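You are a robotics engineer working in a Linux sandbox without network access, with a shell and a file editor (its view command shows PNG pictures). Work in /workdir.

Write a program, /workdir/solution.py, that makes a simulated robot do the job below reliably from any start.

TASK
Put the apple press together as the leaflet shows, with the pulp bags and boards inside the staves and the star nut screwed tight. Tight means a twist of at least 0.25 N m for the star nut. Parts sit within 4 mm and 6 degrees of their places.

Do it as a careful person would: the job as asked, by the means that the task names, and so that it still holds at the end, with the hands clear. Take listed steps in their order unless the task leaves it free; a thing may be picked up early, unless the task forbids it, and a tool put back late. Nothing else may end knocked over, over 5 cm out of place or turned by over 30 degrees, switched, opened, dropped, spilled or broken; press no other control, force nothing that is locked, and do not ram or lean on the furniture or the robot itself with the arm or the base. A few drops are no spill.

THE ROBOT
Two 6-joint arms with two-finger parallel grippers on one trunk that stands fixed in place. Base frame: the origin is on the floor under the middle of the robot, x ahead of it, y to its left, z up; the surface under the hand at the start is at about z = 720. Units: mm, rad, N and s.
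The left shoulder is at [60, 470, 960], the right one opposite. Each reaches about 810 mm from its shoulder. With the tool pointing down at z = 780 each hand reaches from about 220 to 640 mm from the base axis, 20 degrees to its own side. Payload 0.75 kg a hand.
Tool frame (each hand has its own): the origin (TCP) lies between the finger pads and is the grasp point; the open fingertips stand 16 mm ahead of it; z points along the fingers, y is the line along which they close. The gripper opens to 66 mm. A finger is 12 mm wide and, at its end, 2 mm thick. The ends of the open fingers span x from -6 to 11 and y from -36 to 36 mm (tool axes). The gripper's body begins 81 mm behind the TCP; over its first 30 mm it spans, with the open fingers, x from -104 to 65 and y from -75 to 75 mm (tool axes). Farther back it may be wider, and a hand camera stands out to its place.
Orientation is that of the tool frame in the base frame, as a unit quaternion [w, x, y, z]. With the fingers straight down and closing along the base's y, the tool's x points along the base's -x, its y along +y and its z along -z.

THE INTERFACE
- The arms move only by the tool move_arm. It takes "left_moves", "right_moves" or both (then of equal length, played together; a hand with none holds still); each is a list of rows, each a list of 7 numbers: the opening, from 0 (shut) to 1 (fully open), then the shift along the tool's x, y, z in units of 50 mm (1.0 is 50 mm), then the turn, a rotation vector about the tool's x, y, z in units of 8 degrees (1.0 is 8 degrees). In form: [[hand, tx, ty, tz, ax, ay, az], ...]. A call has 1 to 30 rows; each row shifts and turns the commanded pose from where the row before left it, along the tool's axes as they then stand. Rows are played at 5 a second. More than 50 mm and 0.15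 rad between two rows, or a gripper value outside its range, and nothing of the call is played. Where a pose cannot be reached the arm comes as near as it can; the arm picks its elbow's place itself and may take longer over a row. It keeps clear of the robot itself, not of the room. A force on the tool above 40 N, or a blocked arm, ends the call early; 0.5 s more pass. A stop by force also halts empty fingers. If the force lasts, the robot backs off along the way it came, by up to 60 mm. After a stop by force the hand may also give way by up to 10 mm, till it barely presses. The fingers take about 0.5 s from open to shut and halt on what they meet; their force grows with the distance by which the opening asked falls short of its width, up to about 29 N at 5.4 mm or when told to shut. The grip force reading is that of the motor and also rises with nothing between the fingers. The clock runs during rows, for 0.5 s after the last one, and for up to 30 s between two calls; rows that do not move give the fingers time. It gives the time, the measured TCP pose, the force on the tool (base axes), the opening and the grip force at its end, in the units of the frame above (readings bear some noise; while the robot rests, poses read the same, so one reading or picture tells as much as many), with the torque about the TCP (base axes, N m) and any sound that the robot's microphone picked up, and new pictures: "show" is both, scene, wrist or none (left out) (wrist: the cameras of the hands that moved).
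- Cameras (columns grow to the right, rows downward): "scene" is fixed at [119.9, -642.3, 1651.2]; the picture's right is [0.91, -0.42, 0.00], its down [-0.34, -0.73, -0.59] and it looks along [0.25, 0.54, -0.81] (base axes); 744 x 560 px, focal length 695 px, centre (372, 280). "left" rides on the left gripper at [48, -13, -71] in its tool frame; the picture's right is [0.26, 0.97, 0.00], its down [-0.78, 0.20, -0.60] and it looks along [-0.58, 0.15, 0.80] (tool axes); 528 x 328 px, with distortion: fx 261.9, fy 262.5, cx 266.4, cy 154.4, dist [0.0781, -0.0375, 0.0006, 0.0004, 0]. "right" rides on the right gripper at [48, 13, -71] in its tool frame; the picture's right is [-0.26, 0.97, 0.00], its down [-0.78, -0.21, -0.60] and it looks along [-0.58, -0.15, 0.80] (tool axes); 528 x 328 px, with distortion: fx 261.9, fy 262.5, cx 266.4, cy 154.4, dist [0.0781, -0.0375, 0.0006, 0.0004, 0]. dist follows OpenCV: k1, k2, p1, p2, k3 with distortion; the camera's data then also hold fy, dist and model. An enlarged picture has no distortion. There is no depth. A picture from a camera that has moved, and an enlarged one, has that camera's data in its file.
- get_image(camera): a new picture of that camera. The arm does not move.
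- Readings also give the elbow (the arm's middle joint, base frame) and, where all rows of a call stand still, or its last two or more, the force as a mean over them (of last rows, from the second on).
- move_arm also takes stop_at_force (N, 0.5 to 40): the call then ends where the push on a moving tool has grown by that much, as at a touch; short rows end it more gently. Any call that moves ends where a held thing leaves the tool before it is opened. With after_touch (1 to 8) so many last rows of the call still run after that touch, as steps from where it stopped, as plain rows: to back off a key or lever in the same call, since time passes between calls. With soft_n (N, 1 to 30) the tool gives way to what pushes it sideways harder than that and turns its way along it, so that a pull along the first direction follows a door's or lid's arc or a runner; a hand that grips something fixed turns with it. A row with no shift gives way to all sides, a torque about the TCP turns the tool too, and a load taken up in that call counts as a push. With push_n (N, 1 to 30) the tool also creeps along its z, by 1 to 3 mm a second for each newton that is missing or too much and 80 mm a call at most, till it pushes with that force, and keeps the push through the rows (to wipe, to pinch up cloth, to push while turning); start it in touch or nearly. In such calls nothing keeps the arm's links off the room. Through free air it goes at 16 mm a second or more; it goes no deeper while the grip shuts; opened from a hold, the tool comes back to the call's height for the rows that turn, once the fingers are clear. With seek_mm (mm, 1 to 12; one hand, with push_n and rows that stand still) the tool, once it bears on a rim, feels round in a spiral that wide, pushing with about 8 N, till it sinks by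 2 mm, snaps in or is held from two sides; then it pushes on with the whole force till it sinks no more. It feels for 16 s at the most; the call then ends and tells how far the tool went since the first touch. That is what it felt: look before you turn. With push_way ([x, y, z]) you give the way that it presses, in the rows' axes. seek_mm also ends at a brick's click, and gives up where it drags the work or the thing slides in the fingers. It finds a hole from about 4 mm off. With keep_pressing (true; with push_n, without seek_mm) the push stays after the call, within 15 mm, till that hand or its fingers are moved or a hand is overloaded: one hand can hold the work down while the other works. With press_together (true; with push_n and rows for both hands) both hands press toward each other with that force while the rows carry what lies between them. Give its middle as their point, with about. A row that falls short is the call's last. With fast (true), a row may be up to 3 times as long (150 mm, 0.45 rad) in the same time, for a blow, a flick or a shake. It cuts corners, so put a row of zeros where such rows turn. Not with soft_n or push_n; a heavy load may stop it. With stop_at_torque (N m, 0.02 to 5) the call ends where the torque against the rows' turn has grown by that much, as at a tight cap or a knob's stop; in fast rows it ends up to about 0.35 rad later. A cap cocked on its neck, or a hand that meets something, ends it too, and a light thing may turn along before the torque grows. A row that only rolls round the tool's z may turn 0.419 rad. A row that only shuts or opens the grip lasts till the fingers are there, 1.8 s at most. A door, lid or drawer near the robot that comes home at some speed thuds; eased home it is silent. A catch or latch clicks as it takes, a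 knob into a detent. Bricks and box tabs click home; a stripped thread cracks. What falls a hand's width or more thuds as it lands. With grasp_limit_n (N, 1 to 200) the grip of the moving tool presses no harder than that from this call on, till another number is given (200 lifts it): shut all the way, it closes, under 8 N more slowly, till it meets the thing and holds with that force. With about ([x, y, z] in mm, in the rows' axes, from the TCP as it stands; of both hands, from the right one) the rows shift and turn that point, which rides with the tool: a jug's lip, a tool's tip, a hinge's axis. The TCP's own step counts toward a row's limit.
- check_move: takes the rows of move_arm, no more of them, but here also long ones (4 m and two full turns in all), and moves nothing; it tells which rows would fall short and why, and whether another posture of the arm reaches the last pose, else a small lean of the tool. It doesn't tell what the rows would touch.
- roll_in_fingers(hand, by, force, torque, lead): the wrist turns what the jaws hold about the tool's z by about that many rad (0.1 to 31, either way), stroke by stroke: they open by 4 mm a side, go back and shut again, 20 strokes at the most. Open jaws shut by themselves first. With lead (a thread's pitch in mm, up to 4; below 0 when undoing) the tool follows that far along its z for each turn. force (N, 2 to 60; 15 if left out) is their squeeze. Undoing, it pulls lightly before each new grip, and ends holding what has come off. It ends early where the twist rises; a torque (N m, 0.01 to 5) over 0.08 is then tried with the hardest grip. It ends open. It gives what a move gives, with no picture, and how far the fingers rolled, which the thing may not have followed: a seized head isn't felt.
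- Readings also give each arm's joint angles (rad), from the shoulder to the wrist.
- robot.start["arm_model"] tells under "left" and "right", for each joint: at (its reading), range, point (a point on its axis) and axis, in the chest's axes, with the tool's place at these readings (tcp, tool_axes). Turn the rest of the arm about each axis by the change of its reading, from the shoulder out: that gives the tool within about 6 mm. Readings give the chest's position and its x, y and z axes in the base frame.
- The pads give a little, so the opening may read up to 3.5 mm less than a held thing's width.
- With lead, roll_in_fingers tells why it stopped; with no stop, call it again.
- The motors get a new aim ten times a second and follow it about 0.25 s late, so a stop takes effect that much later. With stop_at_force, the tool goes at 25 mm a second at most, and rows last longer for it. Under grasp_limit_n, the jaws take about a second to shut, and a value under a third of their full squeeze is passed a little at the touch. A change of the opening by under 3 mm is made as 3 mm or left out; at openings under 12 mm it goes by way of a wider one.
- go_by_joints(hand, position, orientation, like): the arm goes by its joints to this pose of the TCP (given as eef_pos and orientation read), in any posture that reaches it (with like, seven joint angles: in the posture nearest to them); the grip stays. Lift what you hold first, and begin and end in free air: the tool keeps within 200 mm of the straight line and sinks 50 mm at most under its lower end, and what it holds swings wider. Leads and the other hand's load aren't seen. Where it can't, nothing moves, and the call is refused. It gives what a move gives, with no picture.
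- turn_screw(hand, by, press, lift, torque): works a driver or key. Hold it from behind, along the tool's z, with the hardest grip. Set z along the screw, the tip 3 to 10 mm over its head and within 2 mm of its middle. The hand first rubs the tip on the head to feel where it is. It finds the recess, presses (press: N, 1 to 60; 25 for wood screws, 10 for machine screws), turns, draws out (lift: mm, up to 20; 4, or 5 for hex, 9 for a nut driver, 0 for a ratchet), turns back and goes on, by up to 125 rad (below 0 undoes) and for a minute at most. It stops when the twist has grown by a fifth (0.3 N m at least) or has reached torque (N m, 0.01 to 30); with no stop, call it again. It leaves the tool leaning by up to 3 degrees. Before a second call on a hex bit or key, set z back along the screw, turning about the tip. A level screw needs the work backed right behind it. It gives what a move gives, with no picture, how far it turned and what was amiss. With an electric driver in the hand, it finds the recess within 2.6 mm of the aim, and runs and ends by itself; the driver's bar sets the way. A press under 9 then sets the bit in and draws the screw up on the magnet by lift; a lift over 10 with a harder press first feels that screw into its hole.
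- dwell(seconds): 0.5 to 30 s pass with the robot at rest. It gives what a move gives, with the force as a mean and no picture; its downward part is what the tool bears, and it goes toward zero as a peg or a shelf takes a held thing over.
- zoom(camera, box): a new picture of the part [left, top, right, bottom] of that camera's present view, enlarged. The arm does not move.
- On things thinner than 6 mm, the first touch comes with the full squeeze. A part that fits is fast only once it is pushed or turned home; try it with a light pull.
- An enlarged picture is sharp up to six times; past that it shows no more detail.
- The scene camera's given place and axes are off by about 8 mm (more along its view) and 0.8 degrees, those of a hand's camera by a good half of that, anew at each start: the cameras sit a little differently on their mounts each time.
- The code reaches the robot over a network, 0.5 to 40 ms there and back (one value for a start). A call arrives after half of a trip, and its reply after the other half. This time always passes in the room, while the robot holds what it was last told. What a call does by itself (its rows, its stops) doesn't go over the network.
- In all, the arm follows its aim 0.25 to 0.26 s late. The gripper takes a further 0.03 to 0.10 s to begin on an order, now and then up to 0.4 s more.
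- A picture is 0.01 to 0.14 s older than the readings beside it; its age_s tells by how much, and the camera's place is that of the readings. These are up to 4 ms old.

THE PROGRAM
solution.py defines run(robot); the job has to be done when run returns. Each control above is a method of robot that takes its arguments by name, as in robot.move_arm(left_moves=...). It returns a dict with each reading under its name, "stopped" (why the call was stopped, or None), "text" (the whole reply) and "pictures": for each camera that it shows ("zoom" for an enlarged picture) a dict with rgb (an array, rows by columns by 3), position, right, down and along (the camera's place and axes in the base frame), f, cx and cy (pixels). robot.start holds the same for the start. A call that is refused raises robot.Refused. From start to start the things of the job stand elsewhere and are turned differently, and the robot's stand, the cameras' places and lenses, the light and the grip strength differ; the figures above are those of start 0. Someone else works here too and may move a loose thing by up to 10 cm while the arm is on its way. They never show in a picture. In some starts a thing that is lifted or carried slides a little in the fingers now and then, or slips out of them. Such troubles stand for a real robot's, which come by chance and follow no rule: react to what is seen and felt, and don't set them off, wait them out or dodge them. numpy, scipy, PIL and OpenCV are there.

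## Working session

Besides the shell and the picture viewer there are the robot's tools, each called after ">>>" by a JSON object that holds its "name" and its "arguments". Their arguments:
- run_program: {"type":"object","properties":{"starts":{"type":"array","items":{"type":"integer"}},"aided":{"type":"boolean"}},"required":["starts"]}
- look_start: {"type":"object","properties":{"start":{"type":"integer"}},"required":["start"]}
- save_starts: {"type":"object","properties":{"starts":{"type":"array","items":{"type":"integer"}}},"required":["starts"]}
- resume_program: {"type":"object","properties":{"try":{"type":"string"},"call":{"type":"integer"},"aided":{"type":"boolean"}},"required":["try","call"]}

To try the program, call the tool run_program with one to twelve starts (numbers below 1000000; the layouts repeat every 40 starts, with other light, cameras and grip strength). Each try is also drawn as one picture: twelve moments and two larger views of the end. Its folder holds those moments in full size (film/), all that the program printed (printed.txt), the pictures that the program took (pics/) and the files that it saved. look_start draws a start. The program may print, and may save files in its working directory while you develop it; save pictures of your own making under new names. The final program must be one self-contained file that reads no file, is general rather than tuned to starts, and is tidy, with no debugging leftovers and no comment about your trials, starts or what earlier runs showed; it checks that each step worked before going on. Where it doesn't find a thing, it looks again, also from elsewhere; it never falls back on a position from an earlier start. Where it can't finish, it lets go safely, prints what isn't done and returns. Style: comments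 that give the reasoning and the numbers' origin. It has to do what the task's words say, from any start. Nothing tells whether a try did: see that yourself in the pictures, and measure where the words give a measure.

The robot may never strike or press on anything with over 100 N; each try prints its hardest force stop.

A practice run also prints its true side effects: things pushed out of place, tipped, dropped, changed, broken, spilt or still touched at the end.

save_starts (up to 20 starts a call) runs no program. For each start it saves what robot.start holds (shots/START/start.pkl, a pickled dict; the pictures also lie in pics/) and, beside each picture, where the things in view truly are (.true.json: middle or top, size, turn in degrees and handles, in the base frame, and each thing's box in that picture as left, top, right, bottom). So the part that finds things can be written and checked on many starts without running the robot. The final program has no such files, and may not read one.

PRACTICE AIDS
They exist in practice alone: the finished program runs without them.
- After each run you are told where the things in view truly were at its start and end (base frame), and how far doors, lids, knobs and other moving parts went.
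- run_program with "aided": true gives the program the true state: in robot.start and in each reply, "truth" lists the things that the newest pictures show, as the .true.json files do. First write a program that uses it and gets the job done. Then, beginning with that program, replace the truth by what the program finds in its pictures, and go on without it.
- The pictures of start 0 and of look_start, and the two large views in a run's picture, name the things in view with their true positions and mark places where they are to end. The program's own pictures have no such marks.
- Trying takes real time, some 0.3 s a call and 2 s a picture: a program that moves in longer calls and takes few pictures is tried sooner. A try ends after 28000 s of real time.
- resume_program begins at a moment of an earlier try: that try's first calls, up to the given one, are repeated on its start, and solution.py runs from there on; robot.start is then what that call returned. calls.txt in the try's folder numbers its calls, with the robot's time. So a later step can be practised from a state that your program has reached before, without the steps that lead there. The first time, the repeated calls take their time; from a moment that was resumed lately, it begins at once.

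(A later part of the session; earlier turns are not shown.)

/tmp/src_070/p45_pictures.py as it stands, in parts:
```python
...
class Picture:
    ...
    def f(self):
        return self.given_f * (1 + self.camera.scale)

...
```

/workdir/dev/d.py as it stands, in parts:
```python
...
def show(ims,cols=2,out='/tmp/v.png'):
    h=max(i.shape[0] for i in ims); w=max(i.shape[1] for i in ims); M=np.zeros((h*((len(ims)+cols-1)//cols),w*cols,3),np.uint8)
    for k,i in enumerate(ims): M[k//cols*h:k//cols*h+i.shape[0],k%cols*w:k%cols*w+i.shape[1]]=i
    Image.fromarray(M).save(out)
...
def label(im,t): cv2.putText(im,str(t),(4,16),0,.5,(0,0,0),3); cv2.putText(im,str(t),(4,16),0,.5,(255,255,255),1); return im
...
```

```bash
cd /workdir; for d in runs/066_start* runs/069_start*; do echo "$d: $(grep -h -E "LOST|FOUND" $d/log.txt | cut -c1-70 | tr '\n' ';' | cut -c1-600)"; done; grep -c slipped runs/070_start*/printed.txt
```

```text
runs/066_start0: 
runs/066_start1:  178   279 LOST board [ 565.14 -199.1   737.  ] ; 194     0 FOUND board [ 552.89 -147.38  736.83] lean 0.12; 264   391 LOST board [ 670.59 -280.76  728.1 ] ; 286     0 FOUND board [ 653.91 -246.69  728.06] lean 0.08; 296   434 LOST board [ 647.38 -286.16  728.06] ; 300     0 FOUND board [ 649.93 -271.89  728.07] lean 0.16; 309   454 LOST board [ 662.66 -309.81  728.07] ; 333     0 FOUND board [ 643.34 -274.5   728.05] lean 0.08; 345   506 LOST board [ 643.22 -274.29  728.13] ; 363     0 FOUND board [ 651.63 -267.97  727.96] lean 0.04;
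runs/066_start12:  198   299 LOST board [ 576.4  -350.89  772.84] held; 214     0 FOUND board [ 575.98 -352.38  734.13] lean 1.76;
runs/066_start14:  217   320 LOST board [ 518.27 -388.93 1075.83] held;    def _logfa(s,th): log('LOST',th.kind.name,centre(th),'held' if th.;
runs/066_start15:  145   227 LOST bag [ 269.09 -190.46  771.5 ] ; 165     0 FOUND bag [ 272.14 -189.05  771.48] lean 0.37; 707   878 LOST hoop [440.31 293.38 798.02] held; 729     0 FOUND hoop [437.37 295.54 751.48] lean 0.18; 765   955 LOST block [ 279.13 -272.19  780.03] held; 781     0 FOUND block [ 275.55 -276.77  743.13] lean 0.27;
runs/066_start18: 
runs/066_start3:  220   364 LOST bag [ 328.44 -149.74  815.48] held; 240     0 FOUND bag [ 320.59 -170.83  771.5 ] lean 0.16; 283   449 LOST bag [374.34  23.43 872.96] held; 307     0 FOUND bag [299.65  37.83 740.44] lean 90.25;
runs/066_start5:  135   201 LOST bag [ 261.   -493.21  807.02] held; 153     0 FOUND bag [ 259.42 -509.76  768.87] lean 10.16;
runs/066_start6:  183     0 LOST pan [521.7   63.1  822.07] ; 187     0 FOUND pan [522.02  63.89 821.93] lean 0.22; 226     0 LOST pan [525.4   54.69 809.67] ; 229   344 LOST pan [525.4   54.69 809.67] ; 233     0 FOUND pan [523.42  59.5  812.63] lean 3.75;
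runs/066_start7:  151   256 LOST bag [ 366.82 -498.81  740.7 ] ; 155     0 FOUND bag [ 366.88 -492.05  740.52] lean 89.96; 165   281 LOST bag [ 382.17 -423.75  740.56] ; 169     0 FOUND bag [ 381.88 -428.01  740.58] lean 89.83; 179   299 LOST bag [ 378.67 -344.78  771.5 ] ; 183     0 FOUND bag [ 388.91 -342.93  771.62] lean 0.28; 321   466 LOST board [524.15  72.63 869.36] held; 387     0 FOUND board [ 503.96 -174.    738.12] lean 12.30;1061     0 LOST nut [345.53 -19.95 733.54] ;1081     0 FOUND nut [338.19  40.81 733.8 ] lean 0.04;
runs/069_start20:  697     0 LOST block [ 308.8  -153.17  743.13] ; 713     0 FOUND block [ 393.5  -186.21  743.15] lean 0.28;
runs/069_start21: 
runs/069_start22: 
runs/069_start23: 
runs/069_start24: 
runs/069_start25: 
runs/069_start26: 
runs/069_start27: 
runs/069_start28: 
runs/069_start29: 
runs/070_start30/printed.txt:1
runs/070_start31/printed.txt:0
runs/070_start32/printed.txt:0
runs/070_start33/printed.txt:0
runs/070_start34/printed.txt:1
runs/070_start35/printed.txt:0
runs/070_start36/printed.txt:0
runs/070_start37/printed.txt:1
runs/070_start38/printed.txt:0
runs/070_start39/printed.txt:0
```

View /workdir/runs/070_start34/film.png

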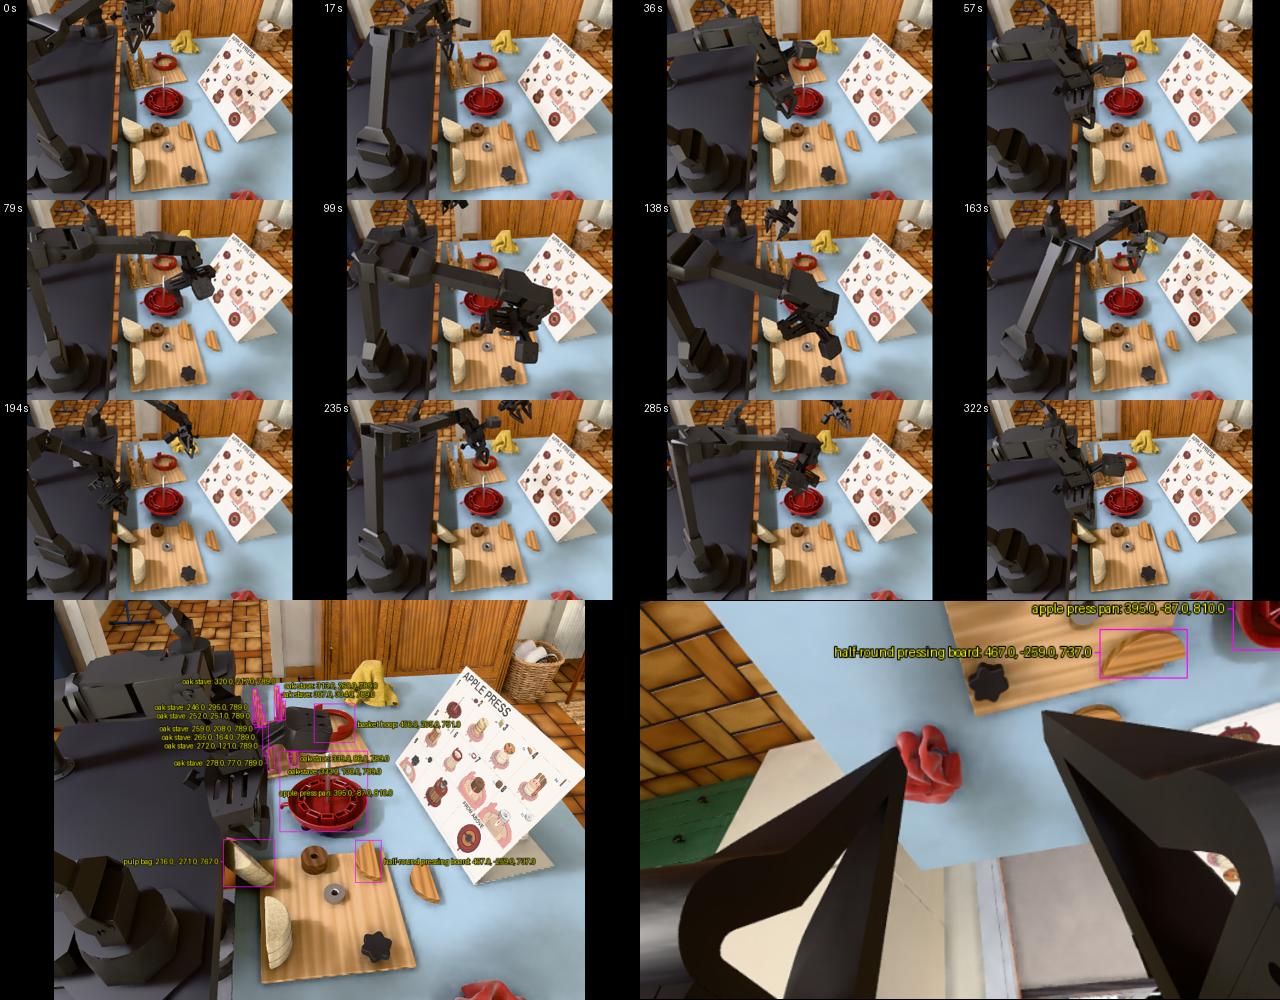

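```bash
cd /workdir; ls runs/070_start37/film; tail -150 runs/070_start37/calls.txt | awk '{printf "%s:%s ", $1, substr($4,1,4)}'; python - <<'E'
exec(open('/workdir/dev/d.py').read())
fs=sorted(glob.glob('/workdir/runs/070_start37/pics/*_zoom.png'),key=lambda f:int(f.split('/')[-1].split('_')[0]))[-96:]
show([label(np.array(Image.open(f).convert('RGB').resize((200,124))),f.split('/')[-1][:-9]) for f in fs],10)
E
```

```text
00_0s.png
01_43s.png
02_100s.png
03_171s.png
04_273s.png
05_382s.png
06_596s.png
07_827s.png
08_1021s.png
09_1192s.png
10_1468s.png
11_1649s.png
1254:move 1255:zoom 1256:zoom 1257:move 1258:zoom 1259:zoom 1260:zoom 1261:move 1262:zoom 1263:zoom 1264:zoom 1265:move 1266:move 1267:move 1268:move 1269:move 1270:zoom 1271:zoom 1272:zoom 1273:move 1274:move 1275:zoom 1276:zoom 1277:move 1278:move 1279:zoom 1280:zoom 1281:zoom 1282:move 1283:zoom 1284:zoom 1285:zoom 1286:move 1287:move 1288:move 1289:move 1290:zoom 1291:zoom 1292:zoom 1293:move 1294:move 1295:zoom 1296:zoom 1297:zoom 1298:move 1299:go_b 1300:move 1301:zoom 1302:zoom 1303:zoom 1304:move 1305:move 1306:move 1307:move 1308:zoom 1309:zoom 1310:move 1311:zoom 1312:zoom 1313:zoom 1314:move 1315:zoom 1316:zoom 1317:zoom 1318:move 1319:move 1320:move 1321:move 1322:zoom 1323:zoom 1324:zoom 1325:move 1326:move 1327:zoom 1328:zoom 1329:zoom 1330:move 1331:zoom 1332:move 1333:zoom 1334:move 1335:zoom 1336:move 1337:zoom 1338:move 1339:zoom 1340:move 1341:zoom 1342:move 1343:zoom 1344:move 1345:zoom 1346:move 1347:zoom 1348:move 1349:zoom 1350:move 1351:zoom 1352:move 1353:zoom 1354:move 1355:zoom 1356:move 1357:zoom 1358:move 1359:zoom 1360:move 1361:zoom 1362:move 1363:zoom 1364:move 1365:zoom 1366:move 1367:zoom 1368:move 1369:zoom 1370:move 1371:zoom 1372:move 1373:zoom 1374:move 1375:zoom 1376:move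 1377:zoom 1378:move 1379:zoom 1380:move 1381:zoom 1382:move 1383:zoom 1384:move 1385:zoom 1386:move 1387:zoom 1388:move 1389:zoom 1390:move 1391:zoom 1392:move 1393:zoom 1394:move 1395:zoom 1396:move 1397:zoom 1398:move 1399:zoom 1400:move 1401:zoom 1402:move 1403:move 
```

View /tmp/v.png

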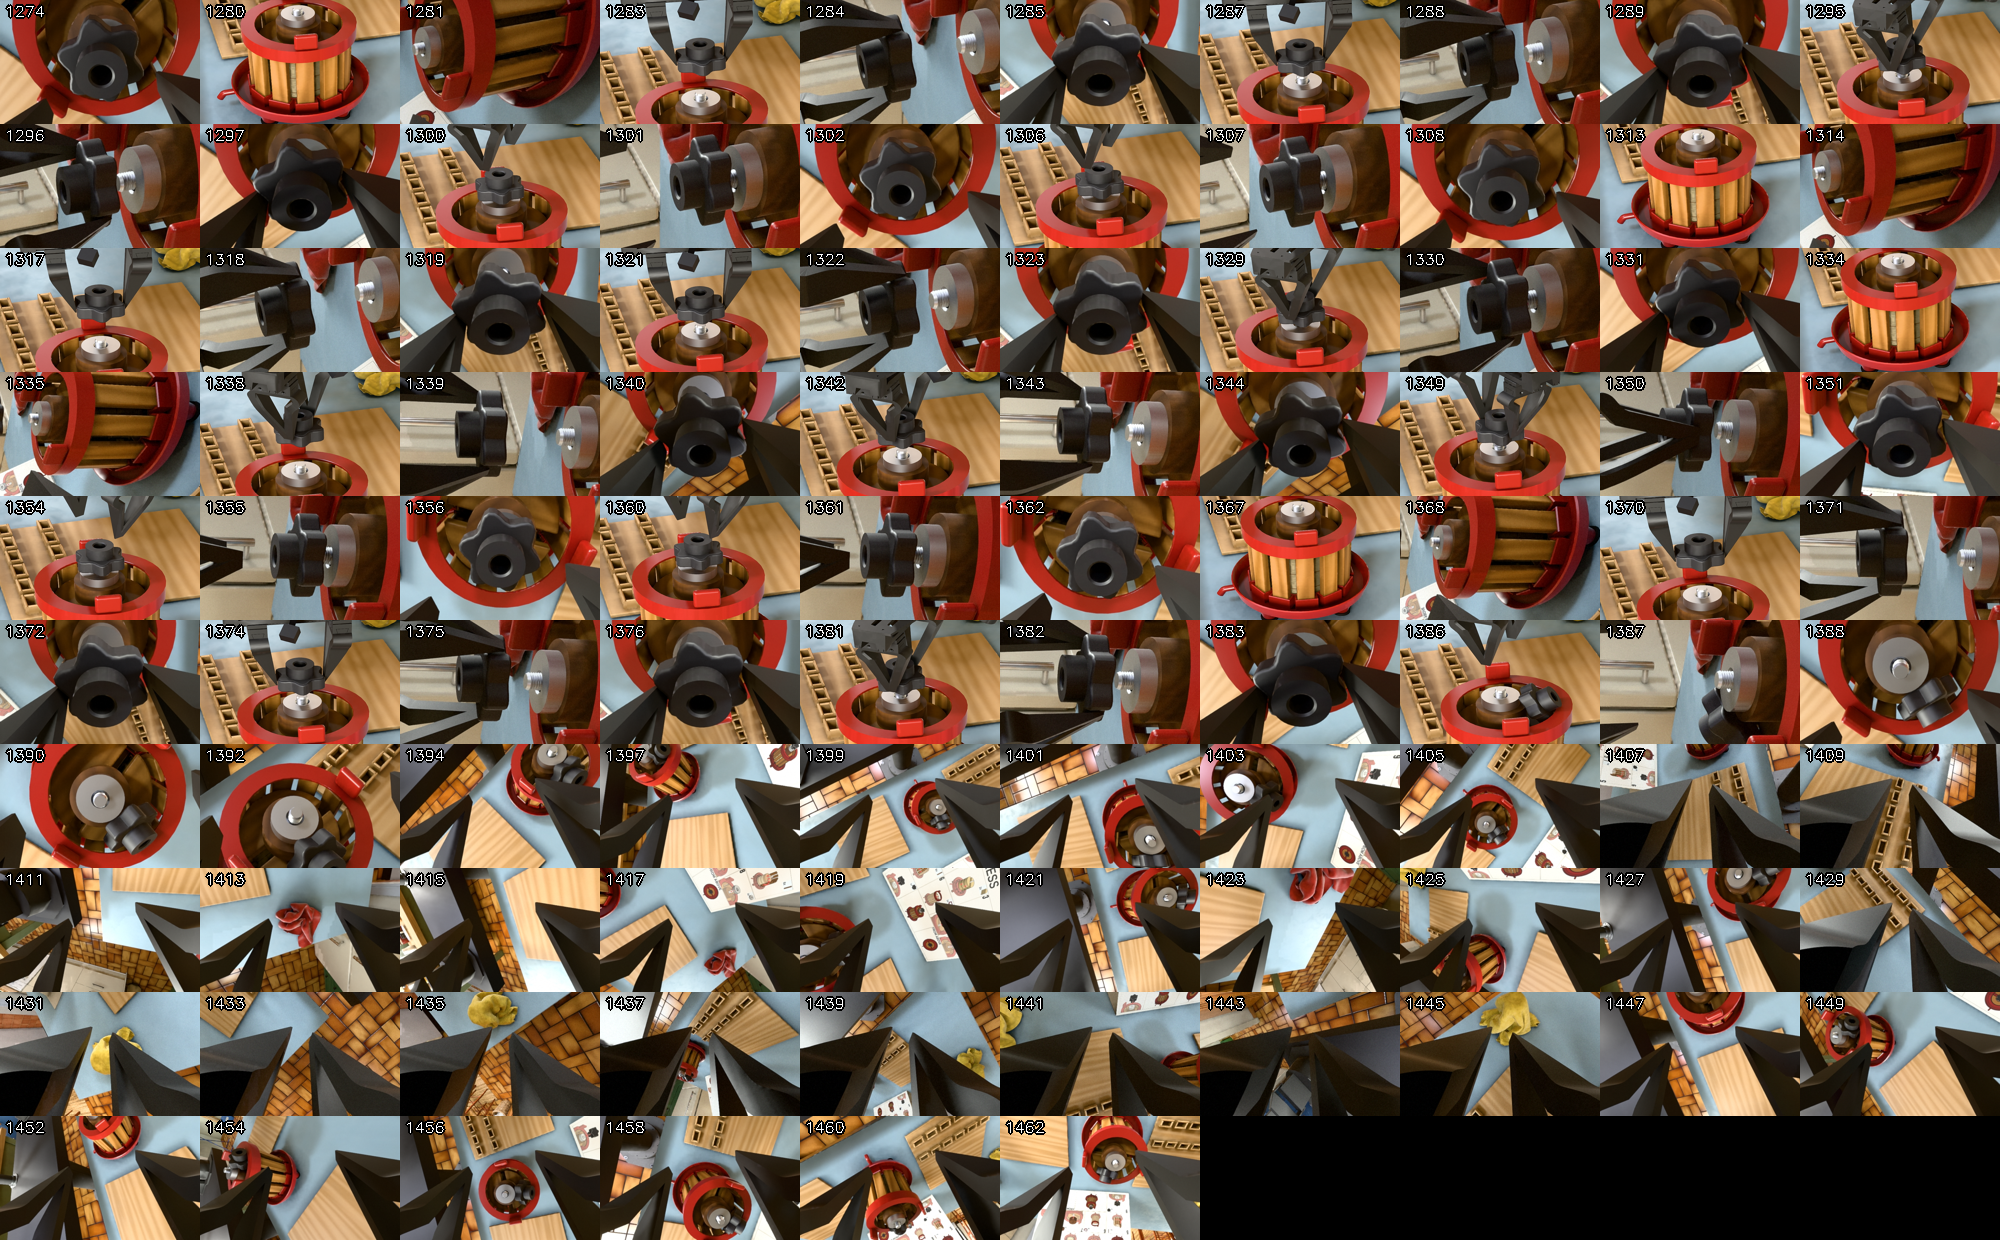

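```bash
cd /workdir; python - <<'E'
exec(open('/workdir/dev/d.py').read())
fs=sorted(glob.glob('/workdir/runs/070_start37/pics/*_zoom.png'),key=lambda f:int(f.split('/')[-1].split('_')[0]))[-186:-96]
show([label(np.array(Image.open(f).convert('RGB').resize((200,124))),f.split('/')[-1][:-9]) for f in fs],10)
E
```

```text
(no output)
```

View /tmp/v.png

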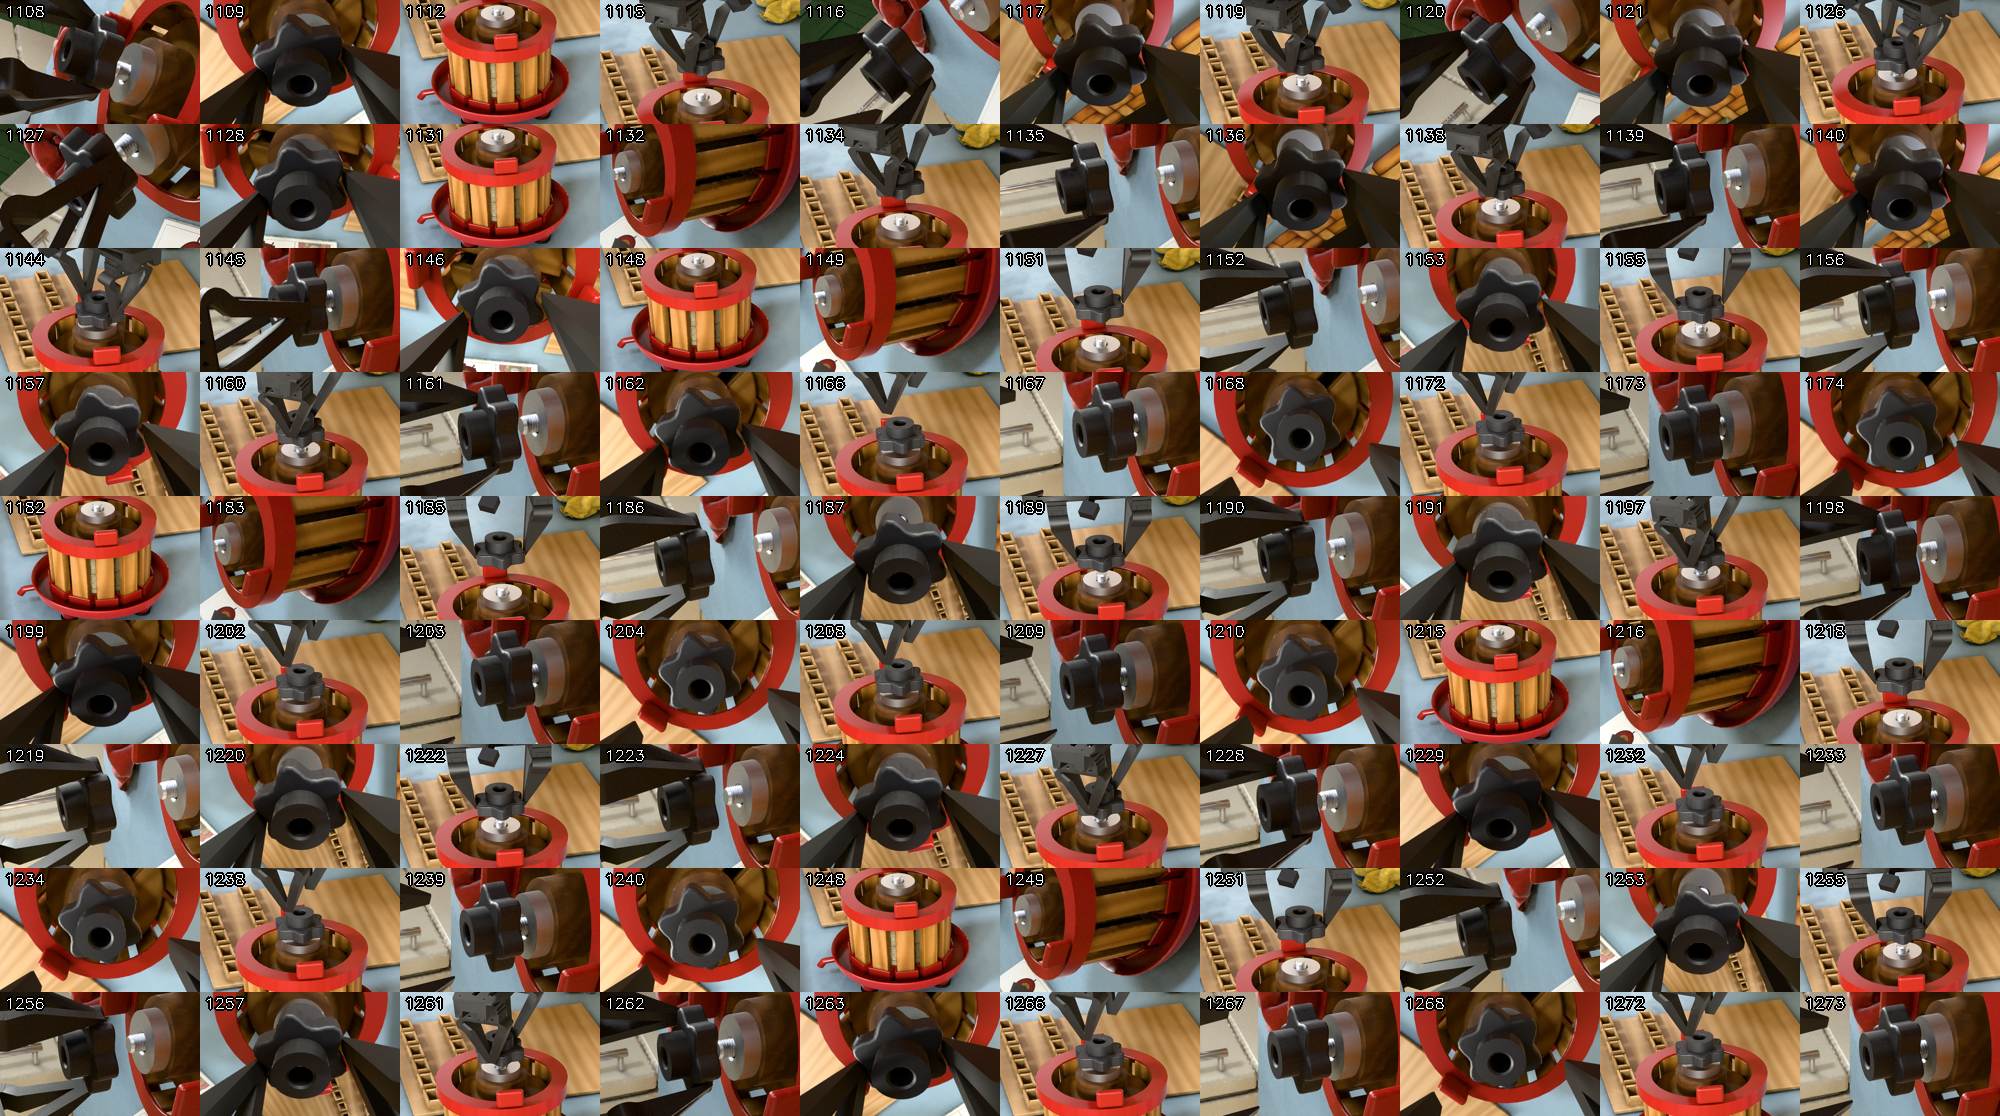

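```bash
cd /workdir; python - <<'E'
exec(open('/workdir/dev/d.py').read())
fs=sorted(glob.glob('/workdir/runs/070_start37/pics/*_zoom.png'),key=lambda f:int(f.split('/')[-1].split('_')[0]))[-266:-186]
show([label(np.array(Image.open(f).convert('RGB').resize((200,124))),f.split('/')[-1][:-9]) for f in fs],10)
E
```

```text
(no output)
```

View /tmp/v.png

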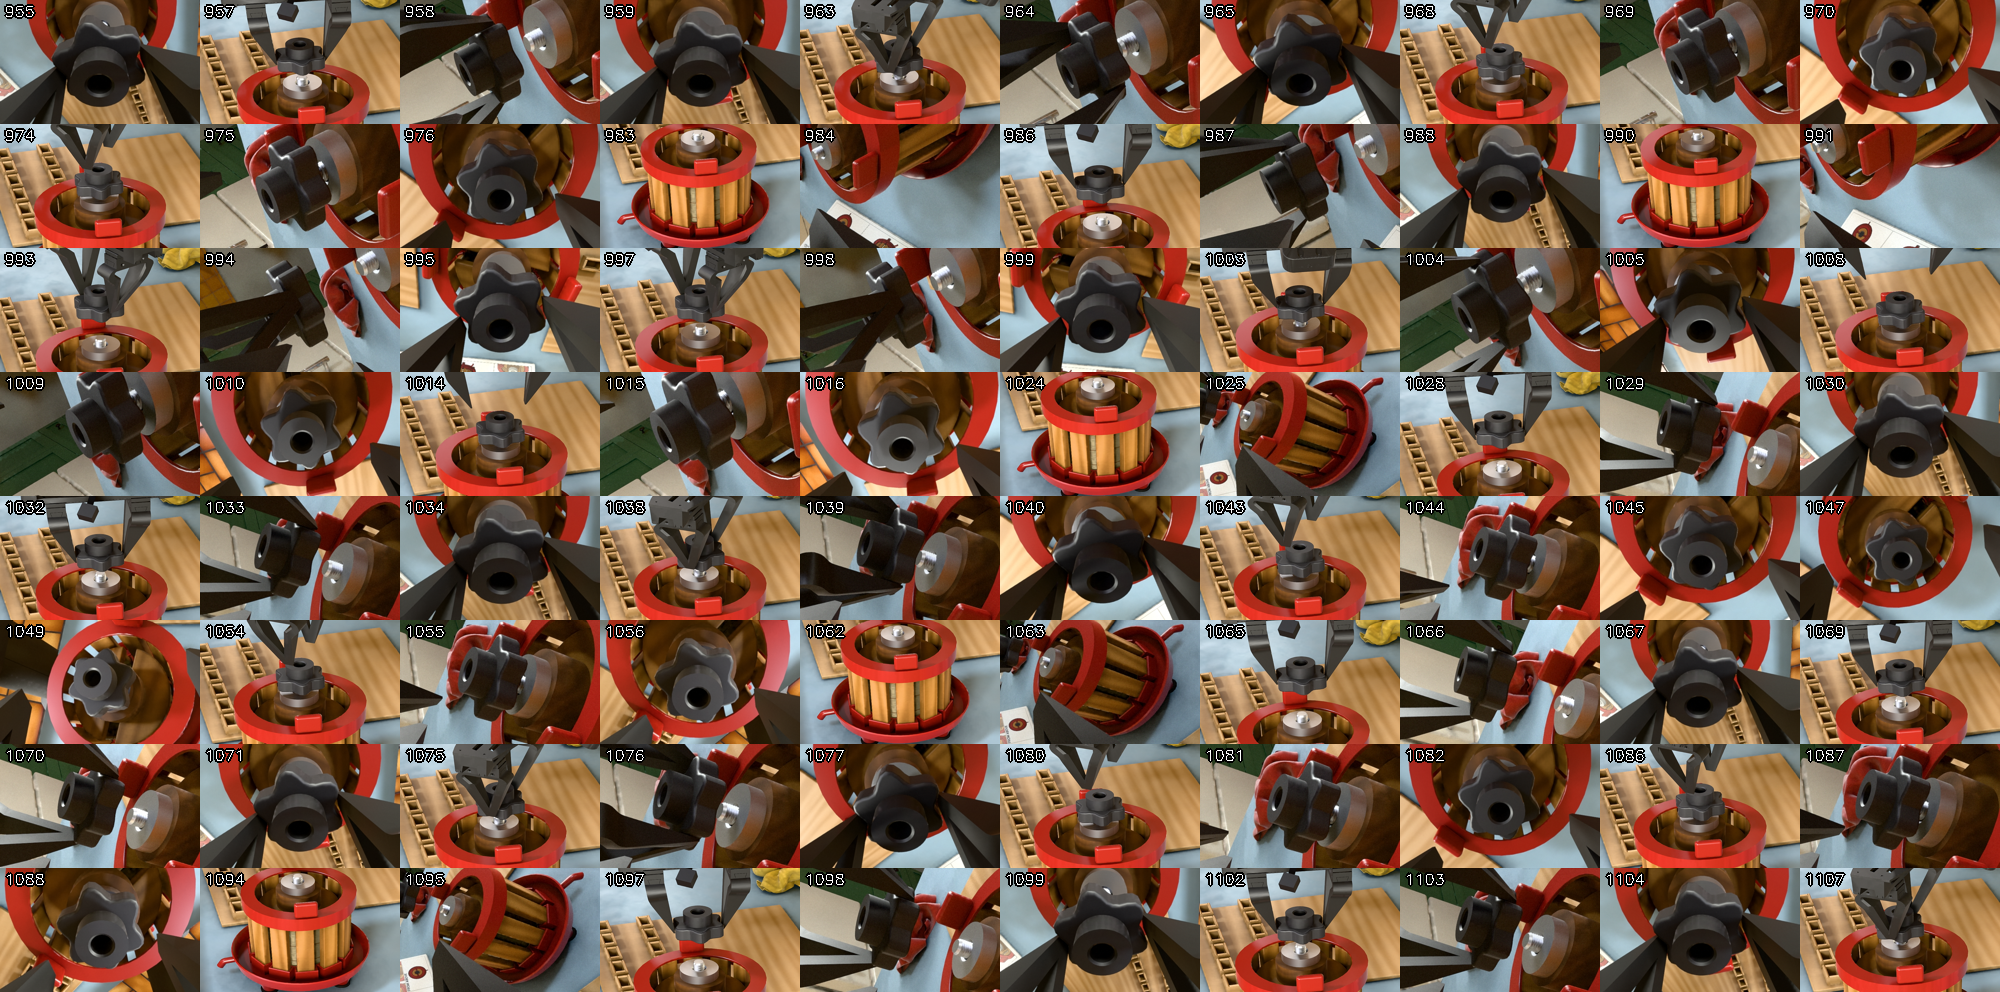

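```bash
cd /workdir; python - <<'E'
exec(open('/workdir/dev/d.py').read())
fs=sorted(glob.glob('/workdir/runs/070_start37/pics/*_zoom.png'),key=lambda f:int(f.split('/')[-1].split('_')[0]))[-306:-266]
show([label(np.array(Image.open(f).convert('RGB').resize((230,143))),f.split('/')[-1][:-9]) for f in fs],8)
E
```

```text
(no output)
```

View /tmp/v.png

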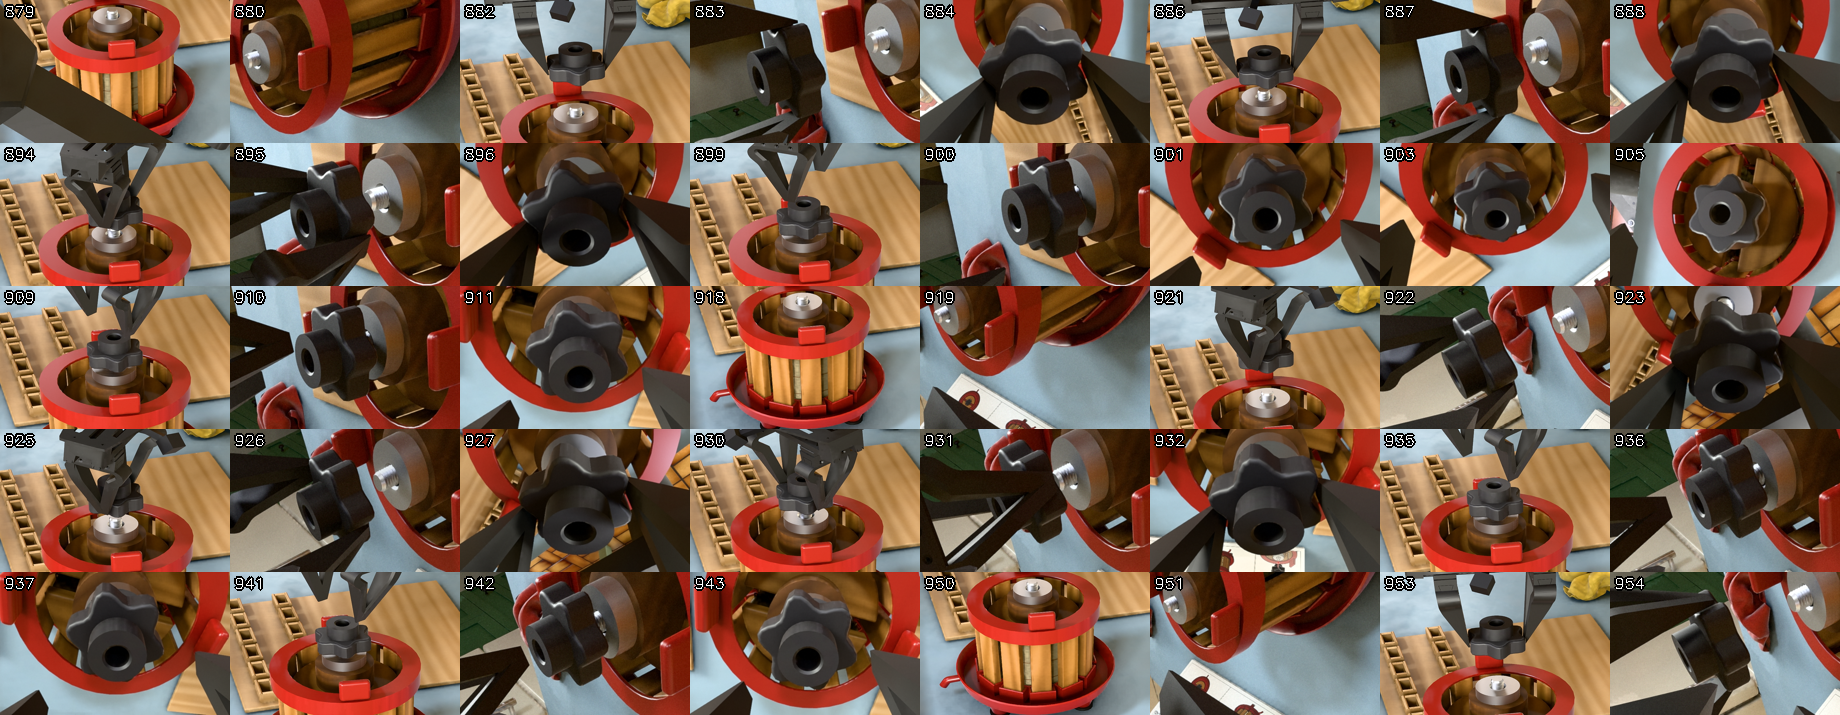

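```bash
cd /workdir; python - <<'E'
exec(open('/workdir/dev/d.py').read())
fs=sorted(glob.glob('/workdir/runs/070_start37/pics/*_zoom.png'),key=lambda f:int(f.split('/')[-1].split('_')[0]))[-330:-306]
show([label(np.array(Image.open(f).convert('RGB').resize((264,164))),f.split('/')[-1][:-9]) for f in fs],6)
E
```

```text
(no output)
```

View /tmp/v.png

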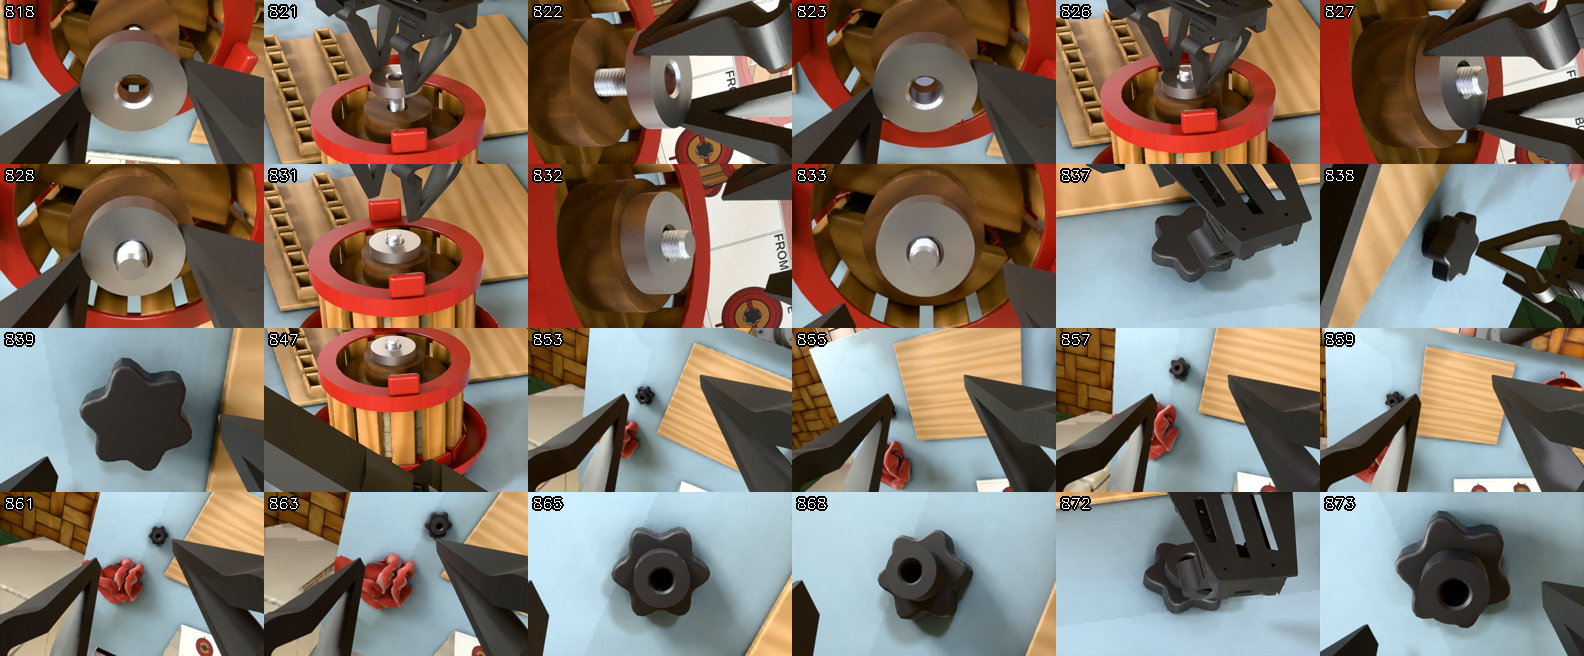

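```bash
cd /workdir; python - <<'E'
exec(open('/workdir/dev/d.py').read())
fs=sorted(glob.glob('/workdir/runs/070_start30/pics/*_zoom.png'),key=lambda f:int(f.split('/')[-1].split('_')[0]))[-100:]
show([label(np.array(Image.open(f).convert('RGB').resize((200,124))),f.split('/')[-1][:-9]) for f in fs],10)
E
cat src/p15_bodies.py
```

```text
# ------------------------------------------------------------------ bodies

def loft(rings, closed=False):
    """Four-cornered faces between successive rings of points (each counterclockwise, bottom up)."""
    a = np.array(rings, float)
    if not closed:
        first, last = (np.broadcast_to(r.mean(0), r.shape)[None] for r in (a[0], a[-1]))
        a = np.concatenate([first, a, last])
    else:
        a = np.concatenate([a, a[:1]])
    b = np.roll(a, -1, 1)
    return np.stack([a[:-1], b[:-1], b[1:], a[1:]], 2).reshape(-1, 4, 3)


def ring(outline, z):
    outline = np.asarray(outline, float)
    return np.c_[outline, np.full(len(outline), z)]


def circle(r, n=32):
    a = np.arange(n) * 2 * math.pi / n
    return r * np.c_[np.cos(a), np.sin(a)]


def oblong(x0, x1, y0, y1):
    return np.array([[x1, y0], [x1, y1], [x0, y1], [x0, y0]], float)


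def rectangle(dx, dy):
    return oblong(-dx / 2, dx / 2, -dy / 2, dy / 2)


def lathe(profile, n=32, closed=False):
    return loft([ring(circle(r, n), z) for r, z in profile], closed)


def prism(outline, z0, z1):
    return loft([ring(outline, z0), ring(outline, z1)])


def box(x0, x1, y0, y1, z0, z1):
    return prism(oblong(x0, x1, y0, y1), z0, z1)


def face_normals(quads):
    """Unit normals of the faces that have an area, and which those are."""
    normals = np.cross(quads[:, 2] - quads[:, 0], quads[:, 3] - quads[:, 1])
    size = np.linalg.norm(normals, axis=1)
    return normals[size > 1e-6] / size[size > 1e-6, None], size > 1e-6


class Mesh:
    """What a camera sees of a rigid thing: its faces, and points along its edges with the two faces at each.

    Its sharp edges are in truth rounded off with the radius `rounding`.  Those inside its outline are often
    faint, so they count only for the share `relief`.
    """

    def __init__(self, *solids, spacing=3.0, rounding=0.0, relief=0.6):
        quads, self.relief = np.concatenate(solids), relief
        self.normals, real = face_normals(quads)
        self.quads = quads[real]
        owner = np.concatenate([np.full(len(s), k) for k, s in enumerate(solids)])[real]
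        self.corners = np.unique(self.quads.reshape(-1, 3), axis=0)
        self.middle = (self.corners.min(0) + self.corners.max(0)) / 2
        self.radius = np.linalg.norm(self.corners - self.middle, axis=1).max()
        waiting, samples = {}, []
        for face, quad in enumerate(np.round(self.quads, 4) + 0.0):
            for a, b in zip(quad, np.roll(quad, -1, 0)):
                other = waiting.pop((owner[face], b.tobytes(), a.tobytes()), None)
                length = np.linalg.norm(b - a)
                if other is None:
                    waiting[owner[face], a.tobytes(), b.tobytes()] = face
                elif length > 0.3 and self.normals[face] @ self.normals[other] < 0.9999:
                    n = max(1, round(length / spacing))
                    samples += [[*(a + (b - a) * (k + 0.5) / n), *((b - a) / length), length / n,
                                 *self.normals[face], *self.normals[other]] for k in range(n)]
        s = np.array(samples)
        self.points, self.tangents, self.lengths = s[:, :3], s[:, 3:6], s[:, 6]
        self.side_a, self.side_b = s[:, 7:10], s[:, 10:]
        # Faces that meet at under 32 degrees stand for a smooth surface: they show only as an outline.
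        self.sharp = (self.side_a * self.side_b).sum(1) < 0.85
        both = self.side_a + self.side_b
        self.outward = both / (np.linalg.norm(both, axis=1, keepdims=True) + 1e-9)
        self.rounding = rounding * self.sharp[:, None]
        self.cores = self.points - self.rounding * both / np.maximum((both ** 2).sum(1, keepdims=True) / 2, 0.5)

    def edges_from(self, eye):
        """Indices of the edge points that face an eye, and whether each lies on the outline."""
        a, b = (((eye - self.points) * side).sum(1) > 0 for side in (self.side_a, self.side_b))
        shown = np.flatnonzero((a != b) | (self.sharp & a))
        return shown, (a != b)[shown]

    def rounded(self, index, outer, eye):
        """Where those edge points seem to be: an outline runs where the view grazes the rounding."""
        grazing = np.cross(self.tangents[index], self.points[index] - eye)
        grazing *= (np.sign((grazing * self.outward[index]).sum(1)) / (np.linalg.norm(grazing, axis=1) + 1e-9))[:, None]
        return self.cores[index] + self.rounding[index] * np.where(outer[:, None], grazing, self.outward[index])


def hidden(points, bodies):
    """Which points (seen from the origin) lie behind a face of one of the (body, pose) pairs."""
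    out = np.zeros(len(points), bool)
    rays = points.astype(np.float32)
    lengths = np.linalg.norm(points, axis=1)
    for body, T in bodies:
        middle = apply(T, body.middle)
        along = np.clip(points @ middle / lengths, 0, lengths)
        near = np.flatnonzero((middle @ middle - 2 * along * (points @ middle) / lengths + along ** 2
                               < body.radius ** 2) & ~out)
        if len(near):
            quads, normals = apply(T, body.quads), body.normals @ T[:3, :3].T
            level = (normals * quads[:, 0]).sum(1)
            quads, normals, level = (a[level < 0] for a in (quads, normals, level))
            sides = np.cross(np.roll(quads, -1, 1), quads).astype(np.float32)
            hit = normals.astype(np.float32) @ rays[near].T < (level - 0.15)[:, None]
            for k in range(4):
                hit &= sides[:, k] @ rays[near].T >= 0
            out[near] = hit.any(0)
    return out


def directions(vectors, most):
    """Up to `most` distinct directions among the vectors, the longest first."""
    kept = []
    for v in sorted(vectors, key=lambda v: -v @ v):
        if v @ v > 1e-6 and len(kept) < most and all(abs(unit(v) @ k) < 0.999 for k in kept):
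            kept.append(unit(v))
    return np.array(kept)


class Solid(Mesh):
    """A convex piece of a thing or of the robot, for working out clearances."""

    def __init__(self, quads):
        super().__init__(quads, spacing=1000.0)
        self.axes = directions(self.normals, 30)
        self.edges = directions(self.tangents * self.lengths[:, None], 7)


class Placed:
    """Solids at their poses, with upright boxes round them to pass over the distant ones quickly."""

    def __init__(self, pairs):
        self.pairs = pairs
        self.corners = [apply(T, s.corners) for s, T in pairs]
        self.low = np.array([c.min(0) for c in self.corners]).reshape(-1, 3)
        self.high = np.array([c.max(0) for c in self.corners]).reshape(-1, 3)

    def gap(self, other, enough):
        """The least distance to another set (below 0: overlap), or `enough` if it is more than that."""
        boxes = np.maximum(self.low[:, None] - other.high, other.low - self.high[:, None]).max(2)
        for i, j in zip(*np.nonzero(boxes < enough)):
            (a, A), (b, B) = self.pairs[i], other.pairs[j]
            # Two convex solids are parted along a face's normal or across two edges, if at all.
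            u, v = a.edges @ A[:3, :3].T, b.edges @ B[:3, :3].T
            across = (u[:, None, [1, 2, 0]] * v[:, [2, 0, 1]] - u[:, None, [2, 0, 1]] * v[:, [1, 2, 0]]).reshape(-1, 3)
            across /= np.sqrt((across ** 2).sum(1, keepdims=True)) + 1e-9
            axes = np.concatenate([a.axes @ A[:3, :3].T, b.axes @ B[:3, :3].T, across]).T
            p, q = self.corners[i] @ axes, other.corners[j] @ axes
            parted = np.maximum(p.min(0) - q.max(0), q.min(0) - p.max(0))[(axes ** 2).sum(0) > 0.9].max()
            enough = min(enough, max(parted, boxes[i, j]))
        return enough
```

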